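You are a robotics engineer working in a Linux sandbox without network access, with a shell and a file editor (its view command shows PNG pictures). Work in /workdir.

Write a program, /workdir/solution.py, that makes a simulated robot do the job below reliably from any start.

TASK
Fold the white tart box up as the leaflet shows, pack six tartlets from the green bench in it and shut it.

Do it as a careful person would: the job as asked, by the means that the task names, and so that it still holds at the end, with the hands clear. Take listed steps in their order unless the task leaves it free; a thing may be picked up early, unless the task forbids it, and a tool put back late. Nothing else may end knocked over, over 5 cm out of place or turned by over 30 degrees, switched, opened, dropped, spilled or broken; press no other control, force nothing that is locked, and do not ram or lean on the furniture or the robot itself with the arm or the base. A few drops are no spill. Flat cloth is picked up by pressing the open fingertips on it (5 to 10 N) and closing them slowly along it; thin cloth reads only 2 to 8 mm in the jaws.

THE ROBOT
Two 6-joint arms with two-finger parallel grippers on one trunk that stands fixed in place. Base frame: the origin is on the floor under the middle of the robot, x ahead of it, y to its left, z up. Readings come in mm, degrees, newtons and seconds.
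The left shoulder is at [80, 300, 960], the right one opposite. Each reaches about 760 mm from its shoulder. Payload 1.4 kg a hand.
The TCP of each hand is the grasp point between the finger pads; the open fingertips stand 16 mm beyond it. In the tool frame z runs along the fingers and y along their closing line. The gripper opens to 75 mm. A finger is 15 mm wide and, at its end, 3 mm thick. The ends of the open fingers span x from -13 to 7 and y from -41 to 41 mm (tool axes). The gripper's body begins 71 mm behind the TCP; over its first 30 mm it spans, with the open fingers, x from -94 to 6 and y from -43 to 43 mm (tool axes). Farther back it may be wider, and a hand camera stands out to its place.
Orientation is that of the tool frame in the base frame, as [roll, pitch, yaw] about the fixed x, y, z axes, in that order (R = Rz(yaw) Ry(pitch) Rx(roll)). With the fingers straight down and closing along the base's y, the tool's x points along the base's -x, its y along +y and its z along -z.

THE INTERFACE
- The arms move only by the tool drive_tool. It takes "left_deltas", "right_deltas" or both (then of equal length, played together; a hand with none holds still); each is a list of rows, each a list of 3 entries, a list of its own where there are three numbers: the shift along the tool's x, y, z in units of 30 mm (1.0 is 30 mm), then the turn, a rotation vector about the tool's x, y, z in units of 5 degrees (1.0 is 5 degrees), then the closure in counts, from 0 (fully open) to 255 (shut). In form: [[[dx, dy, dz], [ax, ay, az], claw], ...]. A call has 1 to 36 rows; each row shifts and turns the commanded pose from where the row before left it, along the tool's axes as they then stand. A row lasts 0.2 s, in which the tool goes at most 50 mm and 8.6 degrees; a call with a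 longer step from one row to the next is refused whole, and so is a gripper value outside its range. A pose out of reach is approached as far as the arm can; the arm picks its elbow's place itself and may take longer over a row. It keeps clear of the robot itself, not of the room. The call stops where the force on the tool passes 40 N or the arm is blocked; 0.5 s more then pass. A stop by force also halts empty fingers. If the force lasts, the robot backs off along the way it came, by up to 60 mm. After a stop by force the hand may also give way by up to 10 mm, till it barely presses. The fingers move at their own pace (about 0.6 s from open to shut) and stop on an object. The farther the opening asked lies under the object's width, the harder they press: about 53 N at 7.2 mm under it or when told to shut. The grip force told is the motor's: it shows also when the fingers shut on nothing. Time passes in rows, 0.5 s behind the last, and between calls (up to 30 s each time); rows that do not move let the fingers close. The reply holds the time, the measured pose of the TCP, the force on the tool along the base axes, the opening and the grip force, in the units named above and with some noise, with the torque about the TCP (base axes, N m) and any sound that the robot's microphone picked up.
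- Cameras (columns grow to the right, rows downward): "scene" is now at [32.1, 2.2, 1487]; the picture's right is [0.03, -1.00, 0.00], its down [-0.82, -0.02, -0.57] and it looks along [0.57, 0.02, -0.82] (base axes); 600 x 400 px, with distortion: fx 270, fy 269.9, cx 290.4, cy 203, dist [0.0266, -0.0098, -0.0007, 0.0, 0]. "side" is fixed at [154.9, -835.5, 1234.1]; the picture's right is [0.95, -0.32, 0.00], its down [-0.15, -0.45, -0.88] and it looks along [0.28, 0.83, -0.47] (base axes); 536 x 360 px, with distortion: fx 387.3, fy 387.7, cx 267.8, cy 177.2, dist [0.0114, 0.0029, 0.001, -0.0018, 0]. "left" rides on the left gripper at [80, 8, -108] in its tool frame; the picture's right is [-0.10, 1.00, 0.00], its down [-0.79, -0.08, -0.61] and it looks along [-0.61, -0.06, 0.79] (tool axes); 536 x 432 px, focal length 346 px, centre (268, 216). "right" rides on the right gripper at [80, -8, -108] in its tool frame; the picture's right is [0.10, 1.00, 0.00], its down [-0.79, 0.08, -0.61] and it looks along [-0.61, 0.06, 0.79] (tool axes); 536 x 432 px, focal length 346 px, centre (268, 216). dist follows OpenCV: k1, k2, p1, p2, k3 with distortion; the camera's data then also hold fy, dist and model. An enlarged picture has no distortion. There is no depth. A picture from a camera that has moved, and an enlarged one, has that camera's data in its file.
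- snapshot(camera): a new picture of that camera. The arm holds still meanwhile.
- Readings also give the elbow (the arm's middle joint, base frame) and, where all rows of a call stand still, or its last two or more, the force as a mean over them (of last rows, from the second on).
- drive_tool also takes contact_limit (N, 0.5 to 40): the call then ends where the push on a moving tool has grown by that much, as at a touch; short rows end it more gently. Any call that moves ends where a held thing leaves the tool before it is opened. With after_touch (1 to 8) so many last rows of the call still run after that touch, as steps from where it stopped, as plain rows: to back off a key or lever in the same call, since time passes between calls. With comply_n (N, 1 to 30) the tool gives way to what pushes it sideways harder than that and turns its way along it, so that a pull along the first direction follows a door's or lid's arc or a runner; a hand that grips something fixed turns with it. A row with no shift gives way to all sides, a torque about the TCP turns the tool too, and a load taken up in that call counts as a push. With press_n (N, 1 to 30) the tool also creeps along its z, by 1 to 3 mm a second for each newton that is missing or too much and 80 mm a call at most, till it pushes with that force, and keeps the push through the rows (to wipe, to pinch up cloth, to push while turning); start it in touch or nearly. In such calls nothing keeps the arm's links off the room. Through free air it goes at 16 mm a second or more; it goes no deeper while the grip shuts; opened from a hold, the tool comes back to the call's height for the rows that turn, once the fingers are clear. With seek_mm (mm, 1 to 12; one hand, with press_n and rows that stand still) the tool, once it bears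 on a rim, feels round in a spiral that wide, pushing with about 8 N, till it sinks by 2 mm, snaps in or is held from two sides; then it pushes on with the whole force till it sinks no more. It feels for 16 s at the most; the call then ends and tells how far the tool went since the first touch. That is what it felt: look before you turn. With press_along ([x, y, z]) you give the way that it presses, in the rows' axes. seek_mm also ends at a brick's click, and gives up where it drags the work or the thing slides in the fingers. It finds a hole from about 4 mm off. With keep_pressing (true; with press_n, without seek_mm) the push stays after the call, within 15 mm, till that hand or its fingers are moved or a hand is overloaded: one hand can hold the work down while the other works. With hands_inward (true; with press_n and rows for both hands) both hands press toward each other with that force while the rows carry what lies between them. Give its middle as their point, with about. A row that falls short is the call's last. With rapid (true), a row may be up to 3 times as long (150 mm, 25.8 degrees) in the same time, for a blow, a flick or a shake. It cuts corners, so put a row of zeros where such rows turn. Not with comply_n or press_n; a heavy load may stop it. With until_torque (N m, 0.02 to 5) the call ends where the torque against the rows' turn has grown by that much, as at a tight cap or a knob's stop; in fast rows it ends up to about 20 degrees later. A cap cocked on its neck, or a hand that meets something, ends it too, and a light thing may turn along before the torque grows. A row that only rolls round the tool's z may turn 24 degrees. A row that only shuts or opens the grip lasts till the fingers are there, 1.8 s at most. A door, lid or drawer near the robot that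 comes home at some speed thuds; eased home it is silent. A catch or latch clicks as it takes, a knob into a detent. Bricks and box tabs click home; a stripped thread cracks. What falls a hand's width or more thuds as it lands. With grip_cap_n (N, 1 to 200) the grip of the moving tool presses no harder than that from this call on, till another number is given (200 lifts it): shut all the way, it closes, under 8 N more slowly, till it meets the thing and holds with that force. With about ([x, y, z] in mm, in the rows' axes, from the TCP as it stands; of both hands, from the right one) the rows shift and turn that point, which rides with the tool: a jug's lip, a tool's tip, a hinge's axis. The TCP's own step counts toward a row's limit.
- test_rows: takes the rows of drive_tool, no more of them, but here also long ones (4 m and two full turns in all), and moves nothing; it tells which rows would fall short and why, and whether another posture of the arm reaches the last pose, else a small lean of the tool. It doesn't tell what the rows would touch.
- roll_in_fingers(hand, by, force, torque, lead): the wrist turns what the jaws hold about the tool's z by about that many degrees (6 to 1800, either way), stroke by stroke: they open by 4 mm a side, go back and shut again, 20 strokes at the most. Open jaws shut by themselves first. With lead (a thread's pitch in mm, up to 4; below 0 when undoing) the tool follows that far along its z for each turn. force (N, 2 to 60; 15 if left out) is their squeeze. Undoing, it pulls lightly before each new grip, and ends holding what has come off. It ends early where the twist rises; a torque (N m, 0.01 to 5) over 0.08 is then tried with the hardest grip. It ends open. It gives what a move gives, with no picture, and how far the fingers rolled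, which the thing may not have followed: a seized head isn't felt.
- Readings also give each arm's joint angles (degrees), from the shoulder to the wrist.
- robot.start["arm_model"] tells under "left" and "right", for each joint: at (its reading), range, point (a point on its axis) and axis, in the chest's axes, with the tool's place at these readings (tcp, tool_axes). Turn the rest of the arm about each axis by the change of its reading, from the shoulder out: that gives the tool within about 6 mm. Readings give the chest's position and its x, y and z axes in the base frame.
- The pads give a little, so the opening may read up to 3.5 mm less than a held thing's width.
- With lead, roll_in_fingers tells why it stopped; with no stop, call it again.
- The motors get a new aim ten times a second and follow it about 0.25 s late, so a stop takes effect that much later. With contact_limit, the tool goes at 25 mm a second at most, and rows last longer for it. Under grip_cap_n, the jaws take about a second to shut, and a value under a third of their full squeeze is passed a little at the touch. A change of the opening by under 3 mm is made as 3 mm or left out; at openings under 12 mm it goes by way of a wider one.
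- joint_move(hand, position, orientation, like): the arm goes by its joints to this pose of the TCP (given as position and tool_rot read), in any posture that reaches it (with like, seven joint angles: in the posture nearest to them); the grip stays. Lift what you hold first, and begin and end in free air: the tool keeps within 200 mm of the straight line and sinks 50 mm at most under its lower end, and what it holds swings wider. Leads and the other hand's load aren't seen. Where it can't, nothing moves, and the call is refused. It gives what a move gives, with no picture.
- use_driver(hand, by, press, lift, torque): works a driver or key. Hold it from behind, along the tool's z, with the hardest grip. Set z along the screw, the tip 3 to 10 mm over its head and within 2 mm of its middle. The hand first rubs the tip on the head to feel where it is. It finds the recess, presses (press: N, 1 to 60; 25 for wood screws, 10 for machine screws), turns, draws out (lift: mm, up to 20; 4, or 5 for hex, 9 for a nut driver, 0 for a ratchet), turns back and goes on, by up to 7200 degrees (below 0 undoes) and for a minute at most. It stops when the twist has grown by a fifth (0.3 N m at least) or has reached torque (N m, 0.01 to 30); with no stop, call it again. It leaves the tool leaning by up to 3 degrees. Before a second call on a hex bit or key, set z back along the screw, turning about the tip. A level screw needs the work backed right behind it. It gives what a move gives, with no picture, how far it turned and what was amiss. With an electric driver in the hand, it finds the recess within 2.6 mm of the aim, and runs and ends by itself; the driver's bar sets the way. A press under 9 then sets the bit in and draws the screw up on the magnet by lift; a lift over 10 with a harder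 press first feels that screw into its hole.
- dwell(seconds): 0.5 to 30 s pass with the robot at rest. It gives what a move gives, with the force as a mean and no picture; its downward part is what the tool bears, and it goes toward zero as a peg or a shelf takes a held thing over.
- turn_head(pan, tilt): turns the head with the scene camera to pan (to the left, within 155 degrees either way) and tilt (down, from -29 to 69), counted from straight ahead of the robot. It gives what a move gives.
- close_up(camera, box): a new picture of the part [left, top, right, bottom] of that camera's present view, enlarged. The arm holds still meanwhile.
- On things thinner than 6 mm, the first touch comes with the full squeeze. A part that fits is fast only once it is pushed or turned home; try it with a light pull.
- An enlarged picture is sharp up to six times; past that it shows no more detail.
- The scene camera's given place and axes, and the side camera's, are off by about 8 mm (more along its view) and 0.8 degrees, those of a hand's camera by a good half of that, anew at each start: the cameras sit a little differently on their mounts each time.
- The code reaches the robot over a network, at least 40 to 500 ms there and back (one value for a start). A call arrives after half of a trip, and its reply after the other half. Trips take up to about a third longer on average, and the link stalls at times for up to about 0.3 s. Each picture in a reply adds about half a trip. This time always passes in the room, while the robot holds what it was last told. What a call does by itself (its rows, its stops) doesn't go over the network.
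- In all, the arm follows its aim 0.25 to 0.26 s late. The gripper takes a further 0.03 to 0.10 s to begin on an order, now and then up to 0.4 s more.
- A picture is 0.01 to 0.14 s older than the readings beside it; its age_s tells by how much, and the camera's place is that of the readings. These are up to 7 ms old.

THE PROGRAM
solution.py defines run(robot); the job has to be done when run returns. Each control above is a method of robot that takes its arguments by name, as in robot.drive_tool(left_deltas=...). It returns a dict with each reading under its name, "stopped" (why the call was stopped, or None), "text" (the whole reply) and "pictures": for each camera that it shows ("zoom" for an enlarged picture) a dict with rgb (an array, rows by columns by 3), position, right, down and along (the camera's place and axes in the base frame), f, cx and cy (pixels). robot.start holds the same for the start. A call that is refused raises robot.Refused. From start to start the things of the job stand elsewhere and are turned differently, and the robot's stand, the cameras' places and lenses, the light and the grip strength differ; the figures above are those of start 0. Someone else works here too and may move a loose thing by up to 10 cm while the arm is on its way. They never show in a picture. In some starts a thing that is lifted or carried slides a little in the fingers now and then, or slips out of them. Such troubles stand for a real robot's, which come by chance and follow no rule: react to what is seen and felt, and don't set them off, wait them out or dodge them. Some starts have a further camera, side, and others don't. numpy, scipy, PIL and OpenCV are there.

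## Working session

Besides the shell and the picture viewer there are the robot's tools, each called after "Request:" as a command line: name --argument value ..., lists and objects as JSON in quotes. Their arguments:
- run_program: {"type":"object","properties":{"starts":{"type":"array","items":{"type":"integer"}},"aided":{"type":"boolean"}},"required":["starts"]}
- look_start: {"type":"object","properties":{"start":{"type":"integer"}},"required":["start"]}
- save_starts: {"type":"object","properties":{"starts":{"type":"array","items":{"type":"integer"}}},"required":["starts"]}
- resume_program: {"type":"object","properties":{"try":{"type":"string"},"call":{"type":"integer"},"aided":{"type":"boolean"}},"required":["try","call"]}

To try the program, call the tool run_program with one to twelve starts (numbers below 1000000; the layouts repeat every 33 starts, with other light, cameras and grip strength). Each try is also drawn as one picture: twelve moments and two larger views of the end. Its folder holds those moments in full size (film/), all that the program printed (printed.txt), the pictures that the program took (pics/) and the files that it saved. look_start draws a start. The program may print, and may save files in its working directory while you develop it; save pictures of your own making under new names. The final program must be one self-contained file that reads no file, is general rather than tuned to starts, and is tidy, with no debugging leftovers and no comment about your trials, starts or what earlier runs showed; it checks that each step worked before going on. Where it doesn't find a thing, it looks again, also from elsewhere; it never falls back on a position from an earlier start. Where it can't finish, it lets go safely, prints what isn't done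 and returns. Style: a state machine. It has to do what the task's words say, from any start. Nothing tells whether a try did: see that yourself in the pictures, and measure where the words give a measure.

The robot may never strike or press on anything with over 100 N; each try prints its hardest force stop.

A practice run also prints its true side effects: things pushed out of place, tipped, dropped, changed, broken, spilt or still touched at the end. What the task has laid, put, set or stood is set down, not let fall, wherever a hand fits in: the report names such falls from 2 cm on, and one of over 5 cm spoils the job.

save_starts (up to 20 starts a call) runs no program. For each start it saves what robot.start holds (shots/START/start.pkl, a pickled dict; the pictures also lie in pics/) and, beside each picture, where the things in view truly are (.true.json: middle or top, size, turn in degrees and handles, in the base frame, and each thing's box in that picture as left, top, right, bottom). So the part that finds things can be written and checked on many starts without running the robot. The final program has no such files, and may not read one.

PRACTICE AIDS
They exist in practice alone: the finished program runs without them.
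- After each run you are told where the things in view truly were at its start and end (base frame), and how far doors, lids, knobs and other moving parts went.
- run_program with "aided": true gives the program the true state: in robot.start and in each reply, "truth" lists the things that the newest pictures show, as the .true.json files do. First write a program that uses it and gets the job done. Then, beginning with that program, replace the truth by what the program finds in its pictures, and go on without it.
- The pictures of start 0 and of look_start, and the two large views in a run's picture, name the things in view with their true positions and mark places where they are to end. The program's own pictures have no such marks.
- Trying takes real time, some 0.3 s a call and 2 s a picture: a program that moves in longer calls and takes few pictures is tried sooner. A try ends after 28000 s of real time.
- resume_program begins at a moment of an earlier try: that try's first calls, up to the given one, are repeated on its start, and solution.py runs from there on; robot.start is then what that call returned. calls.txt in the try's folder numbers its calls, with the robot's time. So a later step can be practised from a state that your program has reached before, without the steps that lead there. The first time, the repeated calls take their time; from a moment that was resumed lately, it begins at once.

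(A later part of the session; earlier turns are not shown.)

```bash
cd /workdir; cat src/a_geom.py src/b_box.py src/c_rig.py
```

```text
import cv2
import numpy as np
from scipy.optimize import least_squares
from scipy.spatial.transform import Rotation

# ------------------------------------------------------------------ poses (mm, degrees)

UP = np.array([0., 0., 1.])


def unit(v):
    v = np.asarray(v, float)
    return v / np.sqrt(v @ v)


def cross(a, b):
    return np.array([a[1] * b[2] - a[2] * b[1], a[2] * b[0] - a[0] * b[2], a[0] * b[1] - a[1] * b[0]])


def cos(deg):
    return np.cos(np.radians(deg))


def sin(deg):
    return np.sin(np.radians(deg))


def bearing(v):
    return np.degrees(np.arctan2(v[1], v[0]))


def heading(deg):
    return np.array([cos(deg), sin(deg), 0.])


def wrap(deg):
    return (deg + 180) % 360 - 180


def from_rotvec(v):
    return cv2.Rodrigues(np.radians(np.array(v, float)))[0]


def rotvec(R):
    return np.degrees(Rotation.from_matrix(R).as_rotvec())


def turn(axis, deg):
    return from_rotvec(unit(axis) * deg)


def frame(z, x):
    z = unit(z)
    x = unit(np.asarray(x, float) - z * (z @ np.asarray(x, float)))
    return np.array([x, cross(z, x), z]).T


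def pose(point, R):
    T = np.eye(4)
    T[:3, :3] = R
    T[:3, 3] = point
    return T


def shift(x=0., y=0., z=0.):
    return pose([x, y, z], np.eye(3))


def spin(axis, deg):
    return pose([0, 0, 0], turn(axis, deg))


def invert(T):
    return pose(-T[:3, :3].T @ T[:3, 3], T[:3, :3].T)


def apply(T, points):
    return np.asarray(points, float) @ T[:3, :3].T + T[:3, 3]


def apart(A, B):
    """Distance and angle between two poses."""
    return np.linalg.norm(B[:3, 3] - A[:3, 3]), np.degrees(np.arccos(np.clip((np.sum(A[:3, :3] * B[:3, :3]) - 1) / 2, -1, 1)))


def blend(A, B, t):
    return pose(A[:3, 3] + t * (B[:3, 3] - A[:3, 3]), A[:3, :3] @ from_rotvec(t * rotvec(A[:3, :3].T @ B[:3, :3])))


# ------------------------------------------------------------------ the arms as their motors read them

SIGN = {'left': 1, 'right': -1}
LOWER = np.array([-148., -88, 25, -88, 2, -118])
UPPER = np.array([173., 118, 175, 88, 178, 118])
WRIST = np.array([-44., 0., -166.3])
UPPER_ARM, FOREARM, FOREARM_KINK, WRIST_LINK = 264., 252.2, 13.75, 74.
TIP = 16.


def arm_base(hand):
    return np.array([60., 300. * SIGN[hand], 960.])


def wrist_axes(sign, out, pitch, yaw):
    along = sin(pitch) * out + cos(pitch) * UP
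    normal = sin(pitch) * UP - cos(pitch) * out
    return along, normal, turn(sign * normal, yaw - 90) @ frame(along, -normal)


def linkage(hand, q):
    """The tool's pose, and a point on each joint's axis with that axis."""
    sign = SIGN[hand]
    out = heading(-sign * q[0])
    side = cross(UP, out)
    along, normal, R = wrist_axes(sign, out, q[1] + q[2] + q[3], q[4])
    R = R @ turn(UP, -sign * q[5])
    base = arm_base(hand)
    shoulder = base + 20 * out
    elbow = shoulder + UPPER_ARM * (sin(q[1]) * out + cos(q[1]) * UP)
    slope = q[1] + q[2] - FOREARM_KINK
    wrist = elbow + FOREARM * (sin(slope) * out + cos(slope) * UP)
    centre = wrist + WRIST_LINK * along
    return (pose(centre - R @ WRIST, R), np.array([base, shoulder, elbow, wrist, centre, centre]),
            np.array([-sign * UP, side, side, side, sign * normal, -sign * R[:, 2]]))


def forward(hand, q):
    return linkage(hand, q)[0]


def inverse(hand, T):
    """Joint angles for a pose; out of reach, the elbow's angle comes out negative."""
    sign, R = SIGN[hand], T[:3, :3]
    centre = apply(T, WRIST) - arm_base(hand)
    azimuth = bearing(centre)
    out = heading(azimuth)
    pitch = bearing([R[2, 2], R[:, 2] @ out]) % 360
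    yaw = 90 + sign * np.degrees(np.arcsin(np.clip(R[:, 2] @ cross(UP, out), -1, 1)))
    along, _, unrolled = wrist_axes(sign, out, pitch, yaw)
    roll = -sign * bearing(unrolled.T @ R[:, 0])
    span = centre - 20 * out - WRIST_LINK * along
    length, slope = np.linalg.norm(span), bearing([span[2], span @ out])
    if length > UPPER_ARM + FOREARM:
        return np.array([-sign * azimuth, slope, UPPER_ARM + FOREARM - length, 0, yaw, roll])
    bend = np.degrees(np.arccos(max((length ** 2 - UPPER_ARM ** 2 - FOREARM ** 2) / (2 * UPPER_ARM * FOREARM), -1)))
    lift = slope - bearing([UPPER_ARM + FOREARM * cos(bend), FOREARM * sin(bend)])
    return np.array([-sign * azimuth, lift, bend + FOREARM_KINK, pitch - lift - bend - FOREARM_KINK, yaw, roll])


def read_pose(reading, hand):
    return pose(reading[hand + '_position'], Rotation.from_euler('xyz', reading[hand + '_tool_rot'], degrees=True).as_matrix())


# ------------------------------------------------------------------ the box

BENCH = 750.
CARD = 2.75


def mirrored(half):
    return half + [(-x, y) for x, y in half[::-1]]


def one_side(tag, s):
    def flip(points):
        return [(s * x, y) for x, y in points]
    return {
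        tag + ' side': ('floor', (s * 103.5, 0), (s, 0), flip([(103.5, -76.2), (152.1, -76.2), (152.1, 76), (103.5, 76)])),
        tag + ' front ear': (tag + ' side', (s * 103.5, -76.2), (0, -1),
                             flip([(106.5, -76.2), (106.5, -134.7), (140.3, -134.7), (150.2, -114.6), (150.2, -76.2)])),
        tag + ' back ear': (tag + ' side', (s * 103.5, 76), (0, 1),
                            flip([(106.5, 76), (150.2, 76), (150.2, 111.8), (140.2, 131.9), (106.5, 131.9)])),
        tag + ' wing': ('lid', (s * 100, 200), (s, 0),
                        flip([(100, 134), (104.2, 135), (111.6, 137.5), (122.7, 149), (131.7, 162.8), (139.7, 178.7),
                              (139.7, 252.3), (100, 268)])),
    }


# The flat blank: x toward the robot, y toward the lid, the origin under the middle of the floor.
# name: (the panel it hangs on, a point of the crease, the way from the crease into the panel, outline)
PANELS = {
    'floor': (None, (0, 0), (1, 0), mirrored([(103.5, -79), (103.5, 79)])),
    'front wall': ('floor', (0, -79), (0, -1), mirrored([(105, -128.6), (105, -79)])),
    'wall top': ('front wall', (0, -128.6), (0, -1), mirrored([(101, -134.6), (101, -128.6)])),
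    'inner wall': ('wall top', (0, -134.6), (0, -1),
                   mirrored([(39.5, -180.7), (41.5, -183.7), (72, -183.7), (73.5, -180.7), (97.9, -180.7), (101, -134.6)])),
    'back wall': ('floor', (0, 79), (0, 1), mirrored([(103.5, 79), (103.5, 128.6)])),
    'lid': ('back wall', (0, 128.6), (0, 1), mirrored([(100, 128.6), (100, 275.9)])),
    'flap': ('lid', (0, 275.9), (0, 1), mirrored([(93.8, 275.9), (82.6, 315)])),
    **one_side('near', 1), **one_side('far', -1),
}

# A crease's frame on the flat blank: x points into the panel, y along the crease, z off the inner face.
CREASES = {name: pose([*point, CARD / 2], frame(UP, [*way, 0])) for name, (_, point, way, _) in PANELS.items()}
OUTLINES = {name: np.array([(x, y, CARD / 2) for x, y in panel[3]]) for name, panel in PANELS.items()}
WIDTHS = {name: apply(invert(CREASES[name]), OUTLINES[name])[:, 0].max() for name in PANELS}


def hanging_on(name):
    """A panel and all that moves with it."""
    return [name] + [other for child, panel in PANELS.items() if panel[0] == name for other in hanging_on(child)]


def scatter(name, spacing=14):
    """Points all over a panel of the flat blank."""
    outline = OUTLINES[name]
    rim = [np.linspace(a, b, int(np.linalg.norm(b - a) / spacing) + 1, endpoint=False)
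           for a, b in zip(outline, np.roll(outline, -1, 0))]
    (x0, y0, _), (x1, y1, _) = outline.min(0), outline.max(0)
    inside = [(x, y, CARD / 2) for x in np.arange(x0, x1, spacing) for y in np.arange(y0, y1, spacing)
              if cv2.pointPolygonTest(outline[:, :2].astype(np.float32), (x, y), True) > spacing / 2]
    return np.vstack(rim + inside)


SCATTER = {name: scatter(name) for name in PANELS}


class Box:
    """Where the blank lies and how far each of its creases is folded."""

    def __init__(self, place, angles=None):
        self.place = place
        self.angles = {**dict.fromkeys(PANELS, 0.), **(angles or {})}

    def bent(self, angles):
        return Box(self.place, {**self.angles, **angles})

    def crease(self, name):
        return self.panel(PANELS[name][0]) @ CREASES[name]

    def panel(self, name):
        """The motion that takes a panel from the flat blank to where it is."""
        if name == 'floor':
            return self.place
        return self.crease(name) @ spin([0, -1, 0], self.angles[name]) @ invert(CREASES[name])

    def points(self, spared=()):
        return np.vstack([apply(self.panel(name), SCATTER[name]) for name in PANELS if name not in spared])


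def sprung(angle):
    """Where a crease comes to rest that was folded this far."""
    return max(0.6 * (angle - 14), 0)


# ------------------------------------------------------------------ moving the arms

OPEN = 75.
STIFFNESS = np.radians([80, 80, 80, 10, 10, 10])
FRICTION = {'left': [.35, .3, .45, 1.25, 1.15, .85], 'right': [.46, .3, .45, 1.35, .98, 1.02]}
LOAD_FRICTION = np.array([0, 3.4, 2.4, 0, 0, 0]) / 1000
SAG = np.array([0, -.09, -.3, .03, -.05, 0])
DECK = np.array([162., 430., 895.])
WRIST_BALLS = [(68, 76, 35), (76, 27, 37), (0, 0, 54)]
FOREARM_BALLS = [(70, -45, 32), (85, 0, 28), (120, -45, 40), (170, -50, 60)]


class Setback(Exception):
    """A step did not go as planned."""


def hand_hull(width):
    """Corner points of the hand behind its fingertips; the last eight are the camera's."""
    finger = [(6, 26, -55), (6, 26, -71), (-97, 26, -71), (-97, 8, -58), (-56, 12, -40), (-56, 0, -40)]
    points = [(x, side * (width / 2 + y), z) for side in (1, -1) for x, y, z in finger]
    points += [(x, y, z) for x in (-94, 6) for y in (-43, 43) for z in (-71, -101)]
    points += [(-44 + 31 * cos(a), 31 * sin(a), z) for a in range(0, 360, 45) for z in (-135, -200)]
    points += [(80 + x, y, -108 + z) for x in (-18, 18) for y in (-24, 24) for z in (-18, 18)]
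    return np.array(points, float)


def hand_balls(width):
    """Balls (x, y, z, radius) that cover the hand."""
    finger = [(-2, 2, 8, 9), (-6, 3, -10, 13), (-14, 3, -30, 19), (-30, 3, -48, 22), (-59, 0, -73, 33)]
    body = [(-25, 0, -86, 38), (-67, 0, -88, 43), (-42, 0, -130, 31), (-42, 0, -169, 28), (35, 0, -122, 14), (85, 0, -114, 24)]
    return np.array([(x, side * (width / 2 + y), z, r) for side in (1, -1) for x, y, z, r in finger] + body, float)


def gap_between(a, b):
    return (np.linalg.norm(a[:, None, :3] - b[:, :3], axis=2) - a[:, 3, None] - b[:, 3]).min()


def fingertips(point, x, z=(0, 0, -1)):
    """The tool's pose with the middle of its fingertips at this point."""
    return pose(point, frame(z, x)) @ shift(z=-TIP)


class Arm:
    """One arm: where its tool truly is, and the commands that make up for its soft, rubbing joints."""

    def __init__(self, hand, reading):
        self.hand = hand
        self.offsets = np.zeros(6)
        self.mount = np.eye(4)
        self.width = reading[hand + '_grip_width']
        self.read(reading)
        self.anchor(read_pose(reading, hand))

    def read(self, reading):
        self.joints = inverse(self.hand, read_pose(reading, self.hand))
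        self.opening = reading[self.hand + '_grip_width']
        self.force = np.array(reading[self.hand + '_ft_force'])

    def anchor(self, command):
        """Starts afresh from a commanded pose that is known."""
        self.command = command
        self.goal = self.joints.copy()
        self.way = np.clip((inverse(self.hand, command) - self.joints - SAG) / self.band(self.joints), -1, 1)
        self.push = np.zeros(3)

    def place(self, q):
        return self.mount @ forward(self.hand, q + self.offsets)

    def solve(self, T):
        return inverse(self.hand, invert(self.mount) @ T) - self.offsets

    @property
    def pose(self):
        return self.place(self.joints)

    @property
    def aim(self):
        return self.place(self.goal)

    def band(self, q):
        """How far each joint trails its command."""
        T, points, axes = linkage(self.hand, q)
        lever = apply(T, [-30, 0, -110]) - points
        return FRICTION[self.hand] + LOAD_FRICTION * np.abs(lever[:, 1] * axes[:, 0] - lever[:, 0] * axes[:, 1])

    def lead(self, T, push):
        """The command under which the tool moves on to T and pushes with this force at its fingertips."""
        q = self.solve(T)
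        if min((q - LOWER).min(), (UPPER - q).min()) < 0.5:
            raise Setback('a pose is out of reach')
        self.way = np.clip(self.way + (q - self.goal) / .15, -1, 1)
        self.goal, self.push = q, push
        return forward(self.hand, np.clip(q + SAG + self.band(q) * self.way + self.give(q) @ push, LOWER - 15 * (LOWER == 25), UPPER))

    def give(self, q):
        """How far each joint gives per newton on the fingertips."""
        tool, points, axes = linkage(self.hand, q)
        return np.cross(axes, apply(tool, [0, 0, TIP]) - points) / 1000 / STIFFNESS[:, None]

    def lag(self):
        """The further push that would bring the tool to its aim."""
        return np.linalg.lstsq(self.give(self.goal), self.goal - self.joints, rcond=None)[0]

    def balls(self, T, width):
        hand = hand_balls(width)
        hand[:, :3] = apply(T, hand[:, :3])
        _, (_, shoulder, elbow, wrist, centre, _), axes = linkage(self.hand, self.solve(T))
        links = [[*(wrist + a * unit(end - wrist) + b * cross(unit(end - wrist), axes[3])), radius]
                 for end, balls in ((centre, WRIST_BALLS), (elbow, FOREARM_BALLS)) for a, b, radius in balls]
        return np.vstack([hand, links, np.c_[np.linspace(elbow, shoulder, 4), np.full(4, 50.)]])

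    def sweep(self, poses, width):
        return np.vstack([self.balls(T, width) for T in poses])

    def room(self, T, width, obstacles=None):
        """A rough margin (degrees, or some mm) of a pose to the joints' limits, the robot, the bench and obstacles."""
        q = self.solve(T)
        room = min((q - LOWER).min(), (UPPER - q).min())
        if room < 0:
            return room
        hull = apply(T, hand_hull(width))
        deck = (np.abs(hull) - DECK).max(1).min()
        room = min(room, deck / 2 + 3, (hull[:, 2].min() - BENCH - CARD) / 2 + 2)
        if obstacles is None or room < 0:
            return room
        return min(room, gap_between(self.balls(T, width), obstacles) / 3)


class Rig:
    """The robot's two arms."""

    def __init__(self, robot):
        self.robot = robot
        self.reading = robot.start
        self.clicks = 0
        self.left, self.right = Arm('left', robot.start), Arm('right', robot.start)

    def other(self, arm):
        """Balls that cover the other arm."""
        other = self.left if arm is self.right else self.right
        return other.balls(other.aim, other.width)

    def take(self, reading):
        self.reading = reading
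        self.clicks += sum(line.count('click') for line in reading['text'].splitlines() if line.startswith('heard'))
        self.left.read(reading)
        self.right.read(reading)

    def send(self, arm, commands, yielding=False, **options):
        """Drives through (commanded pose, opening) pairs."""
        steps = [(arm.command, 0)]
        for T, width in commands:
            start = steps[-1][0]
            distance, angle = apart(start, T)
            count = int(max(distance / 48, angle / 8.3)) + 1
            steps += [(blend(start, T, (i + 1) / count), width) for i in range(count)]
        for first in range(0, len(steps) - 1, 36):
            part = steps[first:first + 37]
            rows = []
            for (A, _), (B, width) in zip(part, part[1:]):
                step = invert(A) @ B
                rows.append([(step[:3, 3] / 30).tolist(), (rotvec(step[:3, :3]) / 5).tolist(),
                             float(np.clip(255 * (1 - width / OPEN), 0, 255))])
            self.take(self.robot.drive_tool(**{arm.hand + '_deltas': rows}, **options))
            arm.command = part[-1][0]
            trouble = self.reading['stopped'] or ('out of reach' in self.reading['text'] and 'a row fell short')
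            if trouble:
                goal, push = arm.goal, arm.push
                arm.anchor(read_pose(self.reading, arm.hand))
                if not (yielding and 'held thing left' in trouble):
                    raise Setback(trouble)
                arm.goal, arm.push = goal, push

    def move(self, arm, path, width=None, push=None, step=25, twist=6, rest=1, **options):
        """Takes the tool along true poses; an item of the path may also be (pose, opening) or (pose, opening, push)."""
        if width is not None:
            arm.width = width
        last = (arm.aim, arm.width, arm.push)
        points = []
        for item in path if isinstance(path, list) else [path]:
            T, opening, force = (*item, None)[:3] if isinstance(item, tuple) else (item, None, None)
            opening = last[1] if opening is None else opening
            force = np.array(force if force is not None else last[2] if push is None else push, float)
            distance, angle = apart(last[0], T)
            count = int(max(distance / step, angle / twist, np.linalg.norm(force - last[2]) / 3) - 1e-6) + 1
            points += [(blend(last[0], T, t), last[1] + t * (opening - last[1]), last[2] + t * (force - last[2]))
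                       for t in np.arange(1, count + 1) / count]
            last = (T, opening, force)
        before = (arm.goal, arm.way, arm.push)
        try:
            commands = [(arm.lead(T, force), opening) for T, opening, force in points]
        except Setback:
            arm.goal, arm.way, arm.push = before
            raise
        arm.width = last[1]
        self.send(arm, commands + commands[-1:] * rest, **options)

    def track(self, arm, path, most, **options):
        """Follows a path under a load, item by item, pushing as hard as the lag shows to be needed, up to most."""
        for item in path:
            push = arm.push + .8 * arm.lag()
            self.move(arm, [item], push=push * min(1, most / max(np.linalg.norm(push), 1e-6)), **options)

    def jump(self, arm, T):
        """Goes by the joints to a pose in free air, which also makes the commanded pose known again."""
        q = arm.solve(T)
        command = forward(arm.hand, q)
        self.take(self.robot.joint_move(
            hand=arm.hand, position=command[:3, 3].tolist(), like=np.insert(q, 2, 0).tolist(),
            orientation=Rotation.from_matrix(command[:3, :3]).as_euler('xyz', degrees=True).tolist()))
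        arm.anchor(command)

    def settle(self, arm, tries=2):
        """Works off what is left of the joints' lag in free air."""
        for _ in range(tries):
            error = arm.goal - arm.joints
            if np.abs(error / [1, 1, 1, 2, 2, 3]).max() < .12:
                return
            q = inverse(arm.hand, arm.command)
            onward = (error * arm.way > 0) & (np.abs(arm.way) > .9)
            back = ~onward & (np.abs(error) > .08)
            arm.way = np.where(back, np.sign(error), arm.way)
            q = np.where(back, arm.goal + SAG + .85 * arm.band(arm.goal) * arm.way, q + onward * error)
            T = forward(arm.hand, np.clip(q, LOWER - 15 * (LOWER == 25), UPPER))
            self.send(arm, [(blend(arm.command, T, .5), arm.width), (T, arm.width), (T, arm.width)])

    def route(self, arm, corners):
        """Poses on the way through these, going evenly by the joints."""
        poses = []
        for A, B in zip(corners, corners[1:]):
            distance, angle = apart(A, B)
            count = int(max(distance / 32, angle / 6.5)) + 1
            poses += [arm.place(q) for q in np.linspace(arm.solve(A), arm.solve(B), count + 1)[1:]]
        return poses

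    def detours(self, arm, start, goal):
        """Corners of ways from start to goal: straight, over the top, then ever more roundabout."""
        for here, there in (0, 0), (40, 0), (0, 40), (40, 40), (90, 40), (40, 90), (90, 90), (150, 150):
            yield [shift(z=here) @ start] * (here > 0) + [shift(z=there) @ goal] * (there > 0) + [goal]
        dice = np.random.default_rng(0)
        for spread in np.linspace(.3, 1.5, 300):
            first, last = (shift(*dice.normal(0, 25 * spread, 2), dice.uniform(0, 90)) @ T @ shift(z=-dice.uniform(0, 50))
                           for T in (start, goal))
            middle = (arm.solve(start) + arm.solve(goal)) / 2 + dice.normal([0, -12, 0, 0, 0, 0], spread * np.array([20, 12, 15, 25, 25, 25]))
            yield [first, arm.place(np.clip(middle, LOWER + 5, UPPER - 5)), last, goal]

    def travel(self, arm, T, width, things):
        """Goes through free air to T, clear of the other arm and of things (balls)."""
        other, start, widest = self.other(arm), arm.aim, max(width, arm.width)
        ends = [(E, arm.room(E, widest, other), gap_between(arm.balls(E, widest), things)) for E in (start, T)]

        def clear(P):
            slack = [(room + apart(P, E)[0] / 20 - 1, gap + apart(P, E)[0] / 8 - 4) for E, room, gap in ends]
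            room, gap = np.min(slack + [(4, 10)], axis=0)
            return arm.room(P, widest, other) >= max(room, .6) and gap_between(arm.balls(P, widest), things) >= gap

        for corners in self.detours(arm, start, T):
            if all(clear(C) for C in corners):
                poses = self.route(arm, [start] + corners)
                if all(clear(P) for P in poses):
                    return self.move(arm, poses, width=width, push=(0, 0, 0), step=45, twist=8, rest=0, grip_cap_n=200)
        raise Setback('there is no clear way for the hand')
```

```bash
cd /workdir; cat src/d_skills.py
```

```text
# ------------------------------------------------------------------ handling the card


# The way of the leading fingertip that rolls the front wall over: inward of the crease, height, tilt, opening.
RAISE = [(-135, 40, 52, 0), (-124, 9, 52, 0), (-71, 9, 52, 0), (-65, 24, 52, 0), (-54, 42, 53, 10), (-39, 56, 54, 22), (-23, 64, 55, 30),
         (-6, 68, 55, 34), (12, 67, 52, 38)]
ROLL = [(24, 62, 44, 46), (33, 50, 28, 47), (35, 40, 12, 46), (32, 30, 0, 42)]
SQUEEZE = [(28, 31, 0, 32), (22, 31, 0, 25), (16, 30, 0, 18), (10, 30, 0, 10)]


def along_panel(angle, depth, along=0., lean=0., flip=1):
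    """In a crease's frame: the fingers lie along a panel that stands at this angle, their tips at depth from the crease."""
    return spin([0, -1, 0], angle) @ pose([depth, along, 0], turn(UP, lean) @ frame([-1, 0, 0], [0, flip, 0])) @ shift(z=-TIP)


def astride(tilt, inner, width, along, lean, flip):
    """In a crease's frame: one fingertip stands on the card at x = inner, and the hand is tipped inward about it."""
    return shift(inner, along, CARD / 2) @ spin([0, -1, 0], tilt) @ shift(width / 2) @ along_panel(90, 0, 0, lean, flip)


def jaws_at_edge(crease, span, slope, skew, overlap, choice):
    """Pose and opening of jaws at this slope that reach over the edge of a panel which still lies askew between them."""
    gap = overlap * np.tan(np.radians(skew))
    across = shift(z=gap / 2 - span * sin(skew))
    return crease @ spin([0, -1, 0], slope) @ across @ along_panel(0, span * cos(skew) - overlap, *choice), gap


def leading_tip(inward, height, tilt, width, along, lean, flip):
    """In a crease's frame: the inner fingertip is at this place, and the fingers point inward by tilt."""
    return shift(-inward, along, height) @ spin([0, -1, 0], 90 - tilt) @ shift(z=-width / 2) @ along_panel(0, 0, 0, lean, flip)


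def best(candidates, score, what):
    """The candidate with the highest score; a score of None rules one out."""
    scored = [(value, i) for i, candidate in enumerate(candidates) if (value := score(candidate)) is not None]
    if not scored:
        raise Setback(f'no pose of the hand will do for {what}')
    return candidates[max(scored)[1]]


class Skills(Rig):
    """What the hands can do with the box. self.box is the box as it was last seen."""

    def things(self):
        card = self.box.points()
        return np.c_[card, np.full(len(card), 2.)]

    def standing(self, *spared):
        """Balls on the card that stands off the bench, but for these panels."""
        card = self.box.points(spared)
        card = card[card[:, 2] > BENCH + 12]
        return np.c_[card, np.zeros(len(card))]

    def reach(self, arm, T, width):
        self.travel(arm, T, width, self.things())

    def withdraw(self, arm, step):
        """Shifts the hand by as much of this step as the arm allows."""
        for part in (1, .8, .6, .4, .2):
            T = shift(*np.multiply(step, part)) @ arm.aim
            if arm.room(T, arm.width) > .6:
                return self.move(arm, T, push=(0, 0, 0), rest=0)

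    def let_go(self, arm, width, back=45):
        self.move(arm, arm.aim, width=width, push=(0, 0, 0), rest=3, grip_cap_n=200)
        self.withdraw(arm, -back * arm.aim[:3, 2])

    def press(self, arm, T, width, force):
        """Sets the fingertips down at T and pushes down."""
        self.reach(arm, shift(z=45) @ T, width)
        self.move(arm, shift(z=10) @ T)
        self.settle(arm)
        T = shift(z=-3) @ T
        self.move(arm, [T, (T, None, (0, 0, -force))], step=5)

    def release(self, arm):
        self.move(arm, arm.aim, push=(0, 0, 0), rest=0)
        self.withdraw(arm, 45 * UP)

    def slide_blank(self, target):
        """Drags the flat blank over the bench with the open fingertips pressed on its floor."""
        arm, start = self.right, self.box.place

        def poses(choice):
            grip = fingertips([*choice[0], CARD], heading(choice[1]))
            return [blend(start, target, t) @ grip for t in (0, .5, 1)]

        def score(choice):
            room = min(arm.room(shift(z=z) @ T, OPEN) for T in poses(choice) for z in (0, 45))
            return min(room, 15) - np.abs(choice[0]).sum() / 20 if room > 3 else None

        choice = best([((x, y), a) for x in (-30, 0, 30) for y in (0, 30) for a in range(0, 360, 30)], score, 'sliding the blank')
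        path = [shift(z=-3) @ T for T in poses(choice)]
        self.press(arm, poses(choice)[0], OPEN, 11)
        way = path[-1][:3, 3] - path[0][:3, 3]
        push = way / max(np.linalg.norm(way), 20) * 5 - 11 * UP
        self.move(arm, [(path[0], None, push)] + path[1:], step=12, twist=3)
        self.show(arm,'slid')
        self.release(arm)

    def prise(self, name, spots, span=None, headroom=0, inset=6, dk=4, kmax=55, margin=10, cap=15, flips=(1,-1)):
        """Lifts a panel that lies on the bench: the jaws take it from its crease to its edge, and the hand tips inward."""
        arm, crease, angle = self.right, self.box.crease(name), self.box.angles[name]
        span = span or WIDTHS[name]
        first, last = (21, 14) if angle < 15 else (13, 10)
        extent = span * cos(angle) + CARD / 2 * sin(angle)
        width = min(extent + inset + margin, OPEN)
        level = -np.degrees(CARD / width) - .9
        other = np.vstack([self.other(arm), self.standing(*hanging_on(name))])

        def most_tilt(choice):
            T = crease @ astride(level, -inset, width, *choice)
            rooms = [arm.room(P, width, other) for P in (T, T @ shift(z=-55), shift(x=-14) @ T)]
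            if min(rooms) <= 3:
                return None
            tilts = [k for k in range(5, kmax + 5, 5) if arm.room(crease @ astride(k, -inset, extent, *choice), extent, other) <= 3]
            return min(tilts, default=kmax + 5) - 5, min(*rooms, 10)

        def score(choice):
            found = most_tilt(choice)
            return found and sum(found) - .2 * abs(choice[1]) - .02 * abs(choice[0])

        choice = best([(a, lean, flip) for a in spots for lean in (0, -15, 15) for flip in flips], score, 'lifting the ' + name)
        tilt = most_tilt(choice)[0]
        log('prise',name,angle,choice,tilt)
        T = crease @ astride(level, -inset, width, *choice)
        height = span * sin(angle) + headroom
        self.reach(arm, T @ shift(z=-height - 40), width)
        self.move(arm, T @ shift(z=-height - 12))
        self.settle(arm)
        T = shift(z=-3) @ T
        self.move(arm, T @ shift(z=-8), rest=0)
        self.move(arm, [T, (T, None, (0, 0, -first))], step=5)
        self.move(arm, T, width=0, rest=5, grip_cap_n=cap)
        held = arm.opening
        self.show(arm,'  held')
        inner = -inset + (width - held) / 2
        if held > extent - 8:
            self.move(arm, [(shift(z=-3) @ crease @ astride(k, inner, held, *choice), 0, (0, 0, -np.interp(k, [20, 45], [first, last])))
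                            for k in np.r_[np.arange(level + dk, tilt, dk), tilt]], rest=0, twist=9, grip_cap_n=cap)
        self.show(arm,'  tilted')
        self.move(arm, [(shift(z=6) @ arm.aim, None, (0, 0, 0)), (shift(z=10) @ arm.aim, min(arm.opening + 16, OPEN))],
                  width=min(arm.opening + 4, OPEN), rest=1, grip_cap_n=200)
        self.move(arm, T @ shift(z=-55 - headroom), twist=8, rest=0)

    def plan_pinch(self, name, spots, target, place):
        """How to close the jaws on a panel that stands a little open, and how far it can be folded with the box at place."""
        arm, crease, angle, span = self.right, self.box.crease(name), self.box.angles[name], WIDTHS[name]
        moved = Box(place, self.box.angles).crease(name)
        other, plans = self.other(arm), []
        for ahead in (0, 12, 24, 34, 44, 52, 58):
            start = angle + ahead
            if angle < 15 or start > max(95, angle):
                continue
            lowest = max(5 * cos(ahead) / sin(angle), (4 + (span * sin(ahead) + 11) * cos(start)) / sin(start))
            for choice in [(a, lean, flip) for a in spots for lean in (0, -15, 15, -30, 30) for flip in (1, -1)]:
                overlap = min(span * cos(ahead) - lowest - .12 * abs(choice[1]), 26)
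                if overlap < 13:
                    continue
                closing = [jaws_at_edge(crease, span, start, skew, overlap, choice) for skew in np.linspace(ahead, 0, 8)]
                entry, width = closing[0][0], closing[0][1] + 19
                room = min(arm.room(T, w, other) for T, w in ((entry, width), (entry @ shift(z=-45), width), closing[-1]))
                if room <= 3:
                    continue
                blocked = [a for a in np.r_[np.arange(80, target, 5), target]
                           if arm.room(moved @ along_panel(a, span - overlap, *choice), 3, other) <= 3]
                top = blocked[0] - 5 if blocked else target
                if top >= 90:
                    value = top + min(room, 10) + .5 * min(overlap, 20) - .2 * ahead - .15 * abs(choice[1]) - .03 * abs(choice[0])
                    plans.append((value, dict(start=start, top=top, depth=span - overlap, closing=closing, choice=choice, moved=moved)))
        return max(plans, key=lambda plan: plan[0])[1] if plans else None

    def fold(self, name, plan):
        """Pinches a panel, turns it about its crease past upright and brings it back to where it will rest."""
        arm, crease = self.right, self.box.crease(name)
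        log('fold',name,{k:np.round(v,1).tolist() for k,v in plan.items() if k not in('closing','moved')})

        def at(angle, hinge=plan['moved']):
            return hinge @ along_panel(angle, plan['depth'], *plan['choice'])

        poses, widths = zip(*plan['closing'])
        self.reach(arm, poses[0] @ shift(z=-45), widths[0] + 19)
        self.move(arm, poses[0] @ shift(z=-30))
        self.settle(arm)
        self.move(arm, poses[0], step=6)
        self.move(arm, [(poses[0], widths[0] + 8)] + list(zip(poses[:1] + poses, widths + (0,))), rest=3)
        self.show(arm,'shut')
        if not 1 < arm.opening < 8:
            raise Setback(f'the jaws did not close on the {name}')
        upright = max(plan['start'], 80)
        self.move(arm, [at(a, crease) for a in np.linspace(plan['start'], upright, 6)] + [at(upright)], step=14, twist=5)
        self.move(arm, [at(a) for a in np.linspace(upright, plan['top'], 10)], twist=8, rest=10)
        self.show(arm,'top')
        self.move(arm, [at(a) for a in np.linspace(plan['top'], max(sprung(plan['top']), upright), 9)], twist=8)
        self.let_go(arm, 30, 50)

    def hold_upright(self, name, spots, obstacles):
        """Stands the jaws astride a side: one fingertip presses the floor down and the other finger keeps the side upright."""
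        arm, crease, span = self.right, self.box.crease(name), WIDTHS[name]
        obstacles = np.vstack([obstacles, self.standing(*hanging_on(name))])
        inset, tilt = min(50, OPEN - 10 - span * cos(self.box.angles[name])), 8
        width = CARD / 2 + inset * cos(tilt) + span * cos(95 - tilt)

        def score(choice):
            T = crease @ astride(tilt, -inset, OPEN, *choice)
            room = min(arm.room(T, OPEN, obstacles), arm.room(T @ shift(z=-75), OPEN))
            return min(room, 12) - .05 * abs(choice[1]) - .1 * abs(choice[0]) if room > 3 else None

        choice = best([(a, lean, flip) for a in spots for lean in (0, -15, 15, -28, 28, -40, 40) for flip in (1, -1)], score, 'holding the ' + name)
        log('hold',choice,score(choice))
        T = shift(z=-2) @ crease @ astride(tilt, -inset, OPEN, *choice)
        self.reach(arm, T @ shift(z=-span / cos(choice[1]) - 25), OPEN)
        self.move(arm, T @ shift(z=-span / cos(choice[1]) - 10))
        self.settle(arm)
        self.move(arm, [T @ shift(z=-12), T, (T, None, -14 * UP)], step=8, rest=0)
        return shift(z=-2) @ crease @ astride(tilt, -inset, width, *choice), width

    def plan_press(self, arm, spots, obstacles):
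        """A pose of the shut hand with its fingertips on one of these spots, as upright as may be."""
        def place(choice):
            spot, tilt, swing, roll = choice
            way = heading(bearing(spot - arm_base(arm.hand)) + swing) * sin(tilt) - UP * cos(tilt)
            return fingertips(spot, heading(roll), way)

        obstacles = np.vstack([obstacles, self.standing()])

        def score(choice):
            T = place(choice)
            room = arm.room(T, 0, obstacles)
            if room > 3:
                room = min(room, arm.room(shift(z=45) @ T, 0, obstacles), (apply(T, hand_hull(0))[:, 2].min() - BENCH - 18) / 2)
            return min(room, 10) - .12 * choice[1] if room > 3 else None

        return place(best([(spot, tilt, swing, roll) for spot in spots for tilt in (0, 15, 25, 35, 45)
                           for swing in (range(-90, 91, 30) if tilt else (0,)) for roll in range(0, 360, 30)], score, 'holding the box'))

    def ear_pose(self, name, angle, side_angle, flip, lean):
        crease = self.box.bent({PANELS[name][0]: side_angle}).crease(name)
        upward = np.sign(crease[2, 1])
        return crease @ along_panel(angle, 41, upward * 29, (90 + lean) * upward, flip)

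    def plan_ear(self, name, target=150, sides=(78, 86), leans=(0, -12, 12)):
        arm, angle = self.right, self.box.angles[name]

        def poses(choice):
            ahead, *grip = choice
            return [self.ear_pose(name, a, *grip) @ shift(z=z)
                    for a, z in [(a, 0) for a in np.linspace(angle + ahead, target, 9)] + [(angle + ahead, -45), (85, -40)]]

        def score(choice):
            room = min(arm.room(T, 20) for T in poses(choice))
            return min(room, 10) - .1 * choice[0] - .2 * abs(choice[1] - 86) - .15 * abs(choice[3]) if room > 2.5 else None

        choice = best([(ahead, side, flip, lean) for ahead in (0, 12, 24) for side in sides for flip in (1, -1)
                       for lean in leans], score, 'folding the ' + name)
        log(name,angle,choice,score(choice))
        return choice, poses(choice)

    def fold_ear(self, name, choice, target=150, dwell=0):
        """Pinches an ear from above and turns it about its upright crease, while the other hand holds the box."""
        arm, angle, side = self.right, self.box.angles[name], self.box.angles[PANELS[name][0]]
        ahead, *grip = choice
        T = self.ear_pose(name, angle + ahead, *grip)
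        start = pose(self.ear_pose(name, angle + ahead / 3, (side + grip[0]) / 2, *grip[1:])[:3, 3], T[:3, :3])
        width = 26 + abs(side - grip[0]) * .6 + ahead * .7
        self.reach(arm, start @ shift(z=-50), width)
        self.move(arm, start @ shift(z=-30))
        self.settle(arm)
        self.move(arm, start, step=6)
        self.move(arm, (T, 0), step=3, rest=3)
        self.show(arm,'shut')
        if not 1 < arm.opening < 8:
            raise Setback(f'the jaws did not close on the {name}')
        self.move(arm, [self.ear_pose(name, a, *grip) for a in np.linspace(angle + ahead, target, 21)], twist=8)
        self.show(arm,'top')
        if dwell:
            self.take(self.robot.dwell(seconds=dwell))
        self.move(arm, [self.ear_pose(name, a, *grip) for a in np.linspace(target, sprung(target + 4), 10)], twist=8)
        self.let_go(arm, 26, 45)

    def pinch(self, arm, closing, what):
        poses, widths = zip(*closing)
        self.reach(arm, poses[0] @ shift(z=-45), widths[0] + 19)
        self.move(arm, poses[0] @ shift(z=-30))
        self.settle(arm)
        self.move(arm, poses[0], step=6)
        self.move(arm, [(poses[0], widths[0] + 8)] + list(zip(poses[:1] + poses, widths + (0,))), rest=3)
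        self.show(arm,'shut')
        if not 1 < arm.opening < 8:
            raise Setback(f'the jaws did not close on the {what}')

    def roll_front(self):
        """The left hand shovels the front wall up, rolls the inner wall over the ears and squeezes the two together."""
        arm, crease = self.left, self.box.crease('front wall')

        def path(points, choice):
            return [(crease @ leading_tip(*point, *choice), point[3]) for point in points]

        def score(choice):
            room = min(arm.room(T, width) for T, width in path(RAISE + ROLL + SQUEEZE, choice))
            return min(room, 10) - .2 * abs(choice[1] - 21) if room > 3 else None

        choice = best([(47, lean, 1) for lean in (15, 18, 21, 24, 27, 30)], score, 'the front wall')
        log('roll',choice,score(choice))
        swept = np.vstack([arm.balls(*item) for item in path(RAISE + ROLL, choice)])
        upright = self.hold_upright('far side', (0, -20, -40), swept)
        self.show(self.right,'hold');self.look()
        crease = self.box.crease('front wall')
        items = path(RAISE, choice)
        self.reach(arm, items[0][0], 0)
        self.settle(arm)
        self.move(arm, items[1:3], step=9)
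        pushed = [(*item, crease[:3, :3] @ unit([-point[1], 0, -point[0]]) * 1.5) for item, point in zip(items, RAISE)]
        self.move(arm, pushed[3:-1], step=9, twist=4);self.show(arm,'up')
        self.move(self.right, upright, step=2);self.show(self.right,'upright')
        self.move(arm, pushed[-1:], step=9, twist=4);self.show(arm,'up')
        for item, point in zip(path(ROLL, choice), ROLL):
            for _ in range(4):
                self.track(arm, [item], 16, step=9, twist=4, yielding=True);self.show(arm,str(point)+str(arm.push))
                if arm.pose[2, 3] - arm.aim[2, 3] < 6 or point[2] > 20:
                    break
        self.move(arm, arm.aim, push=-4 * UP)
        self.move(self.right, self.right.aim, width=upright[1] + 7)
        for item in path(SQUEEZE, choice):
            self.move(arm, [item], step=9, rest=2, yielding=True);self.show(arm,'sq')
        self.move(arm, arm.aim, width=0, push=(0, 0, 0), rest=4, yielding=True)
        self.let_go(self.right, OPEN, 70);self.show(arm,'free')

    def press_top(self):
        arm, crease = self.right, self.box.crease('front wall')
        obstacles = self.other(arm)

        def place(choice):
            return fingertips(apply(crease, [-1, choice[0], 56]), crease[:3, :3] @ heading(choice[1]),
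                              crease[:3, :3] @ [0, sin(choice[2]), -cos(choice[2])])

        def score(choice):
            room = min(arm.room(shift(z=z) @ place(choice), 0, obstacles) for z in (0, 35))
            return min(room, 8) - .02 * abs(choice[0]) - 3 * abs(sin(choice[1])) - .2 * choice[2] if room > 2 else None

        choice = best([(a, roll, lean) for a in (-55, -70, -85) for roll in range(0, 360, 30) for lean in (0, 8)], score, 'pressing the wall home')
        log(choice,score(choice))
        T = place(choice)
        self.move(arm, arm.aim, width=0, rest=2)
        self.reach(arm, shift(z=35) @ T, 0)
        self.move(arm, shift(z=7) @ T)
        self.settle(arm)
        self.clicks = 0
        T = shift(z=-3) @ T
        self.move(arm, [T, (T, None, -28 * UP)], step=5, rest=0);self.show(arm,'26')
        left = self.left
        self.move(left, left.aim, width=12, rest=2, yielding=True);self.show(left,'12')
        self.move(left, shift(z=BENCH + 13 - apply(left.pose, [0, 0, TIP])[2]) @ left.aim, step=6, yielding=True);self.show(left,'down')
        self.mark('onfloor')
        for cap in 25, 35, 200:
            self.move(left, left.aim, width=0, rest=7, grip_cap_n=cap, yielding=True);self.show(left,str(cap))
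            self.move(left, left.aim, width=13, rest=5, grip_cap_n=200, yielding=True);self.show(left,'open')
            if self.clicks > 1:
                break
        self.release(arm)
```

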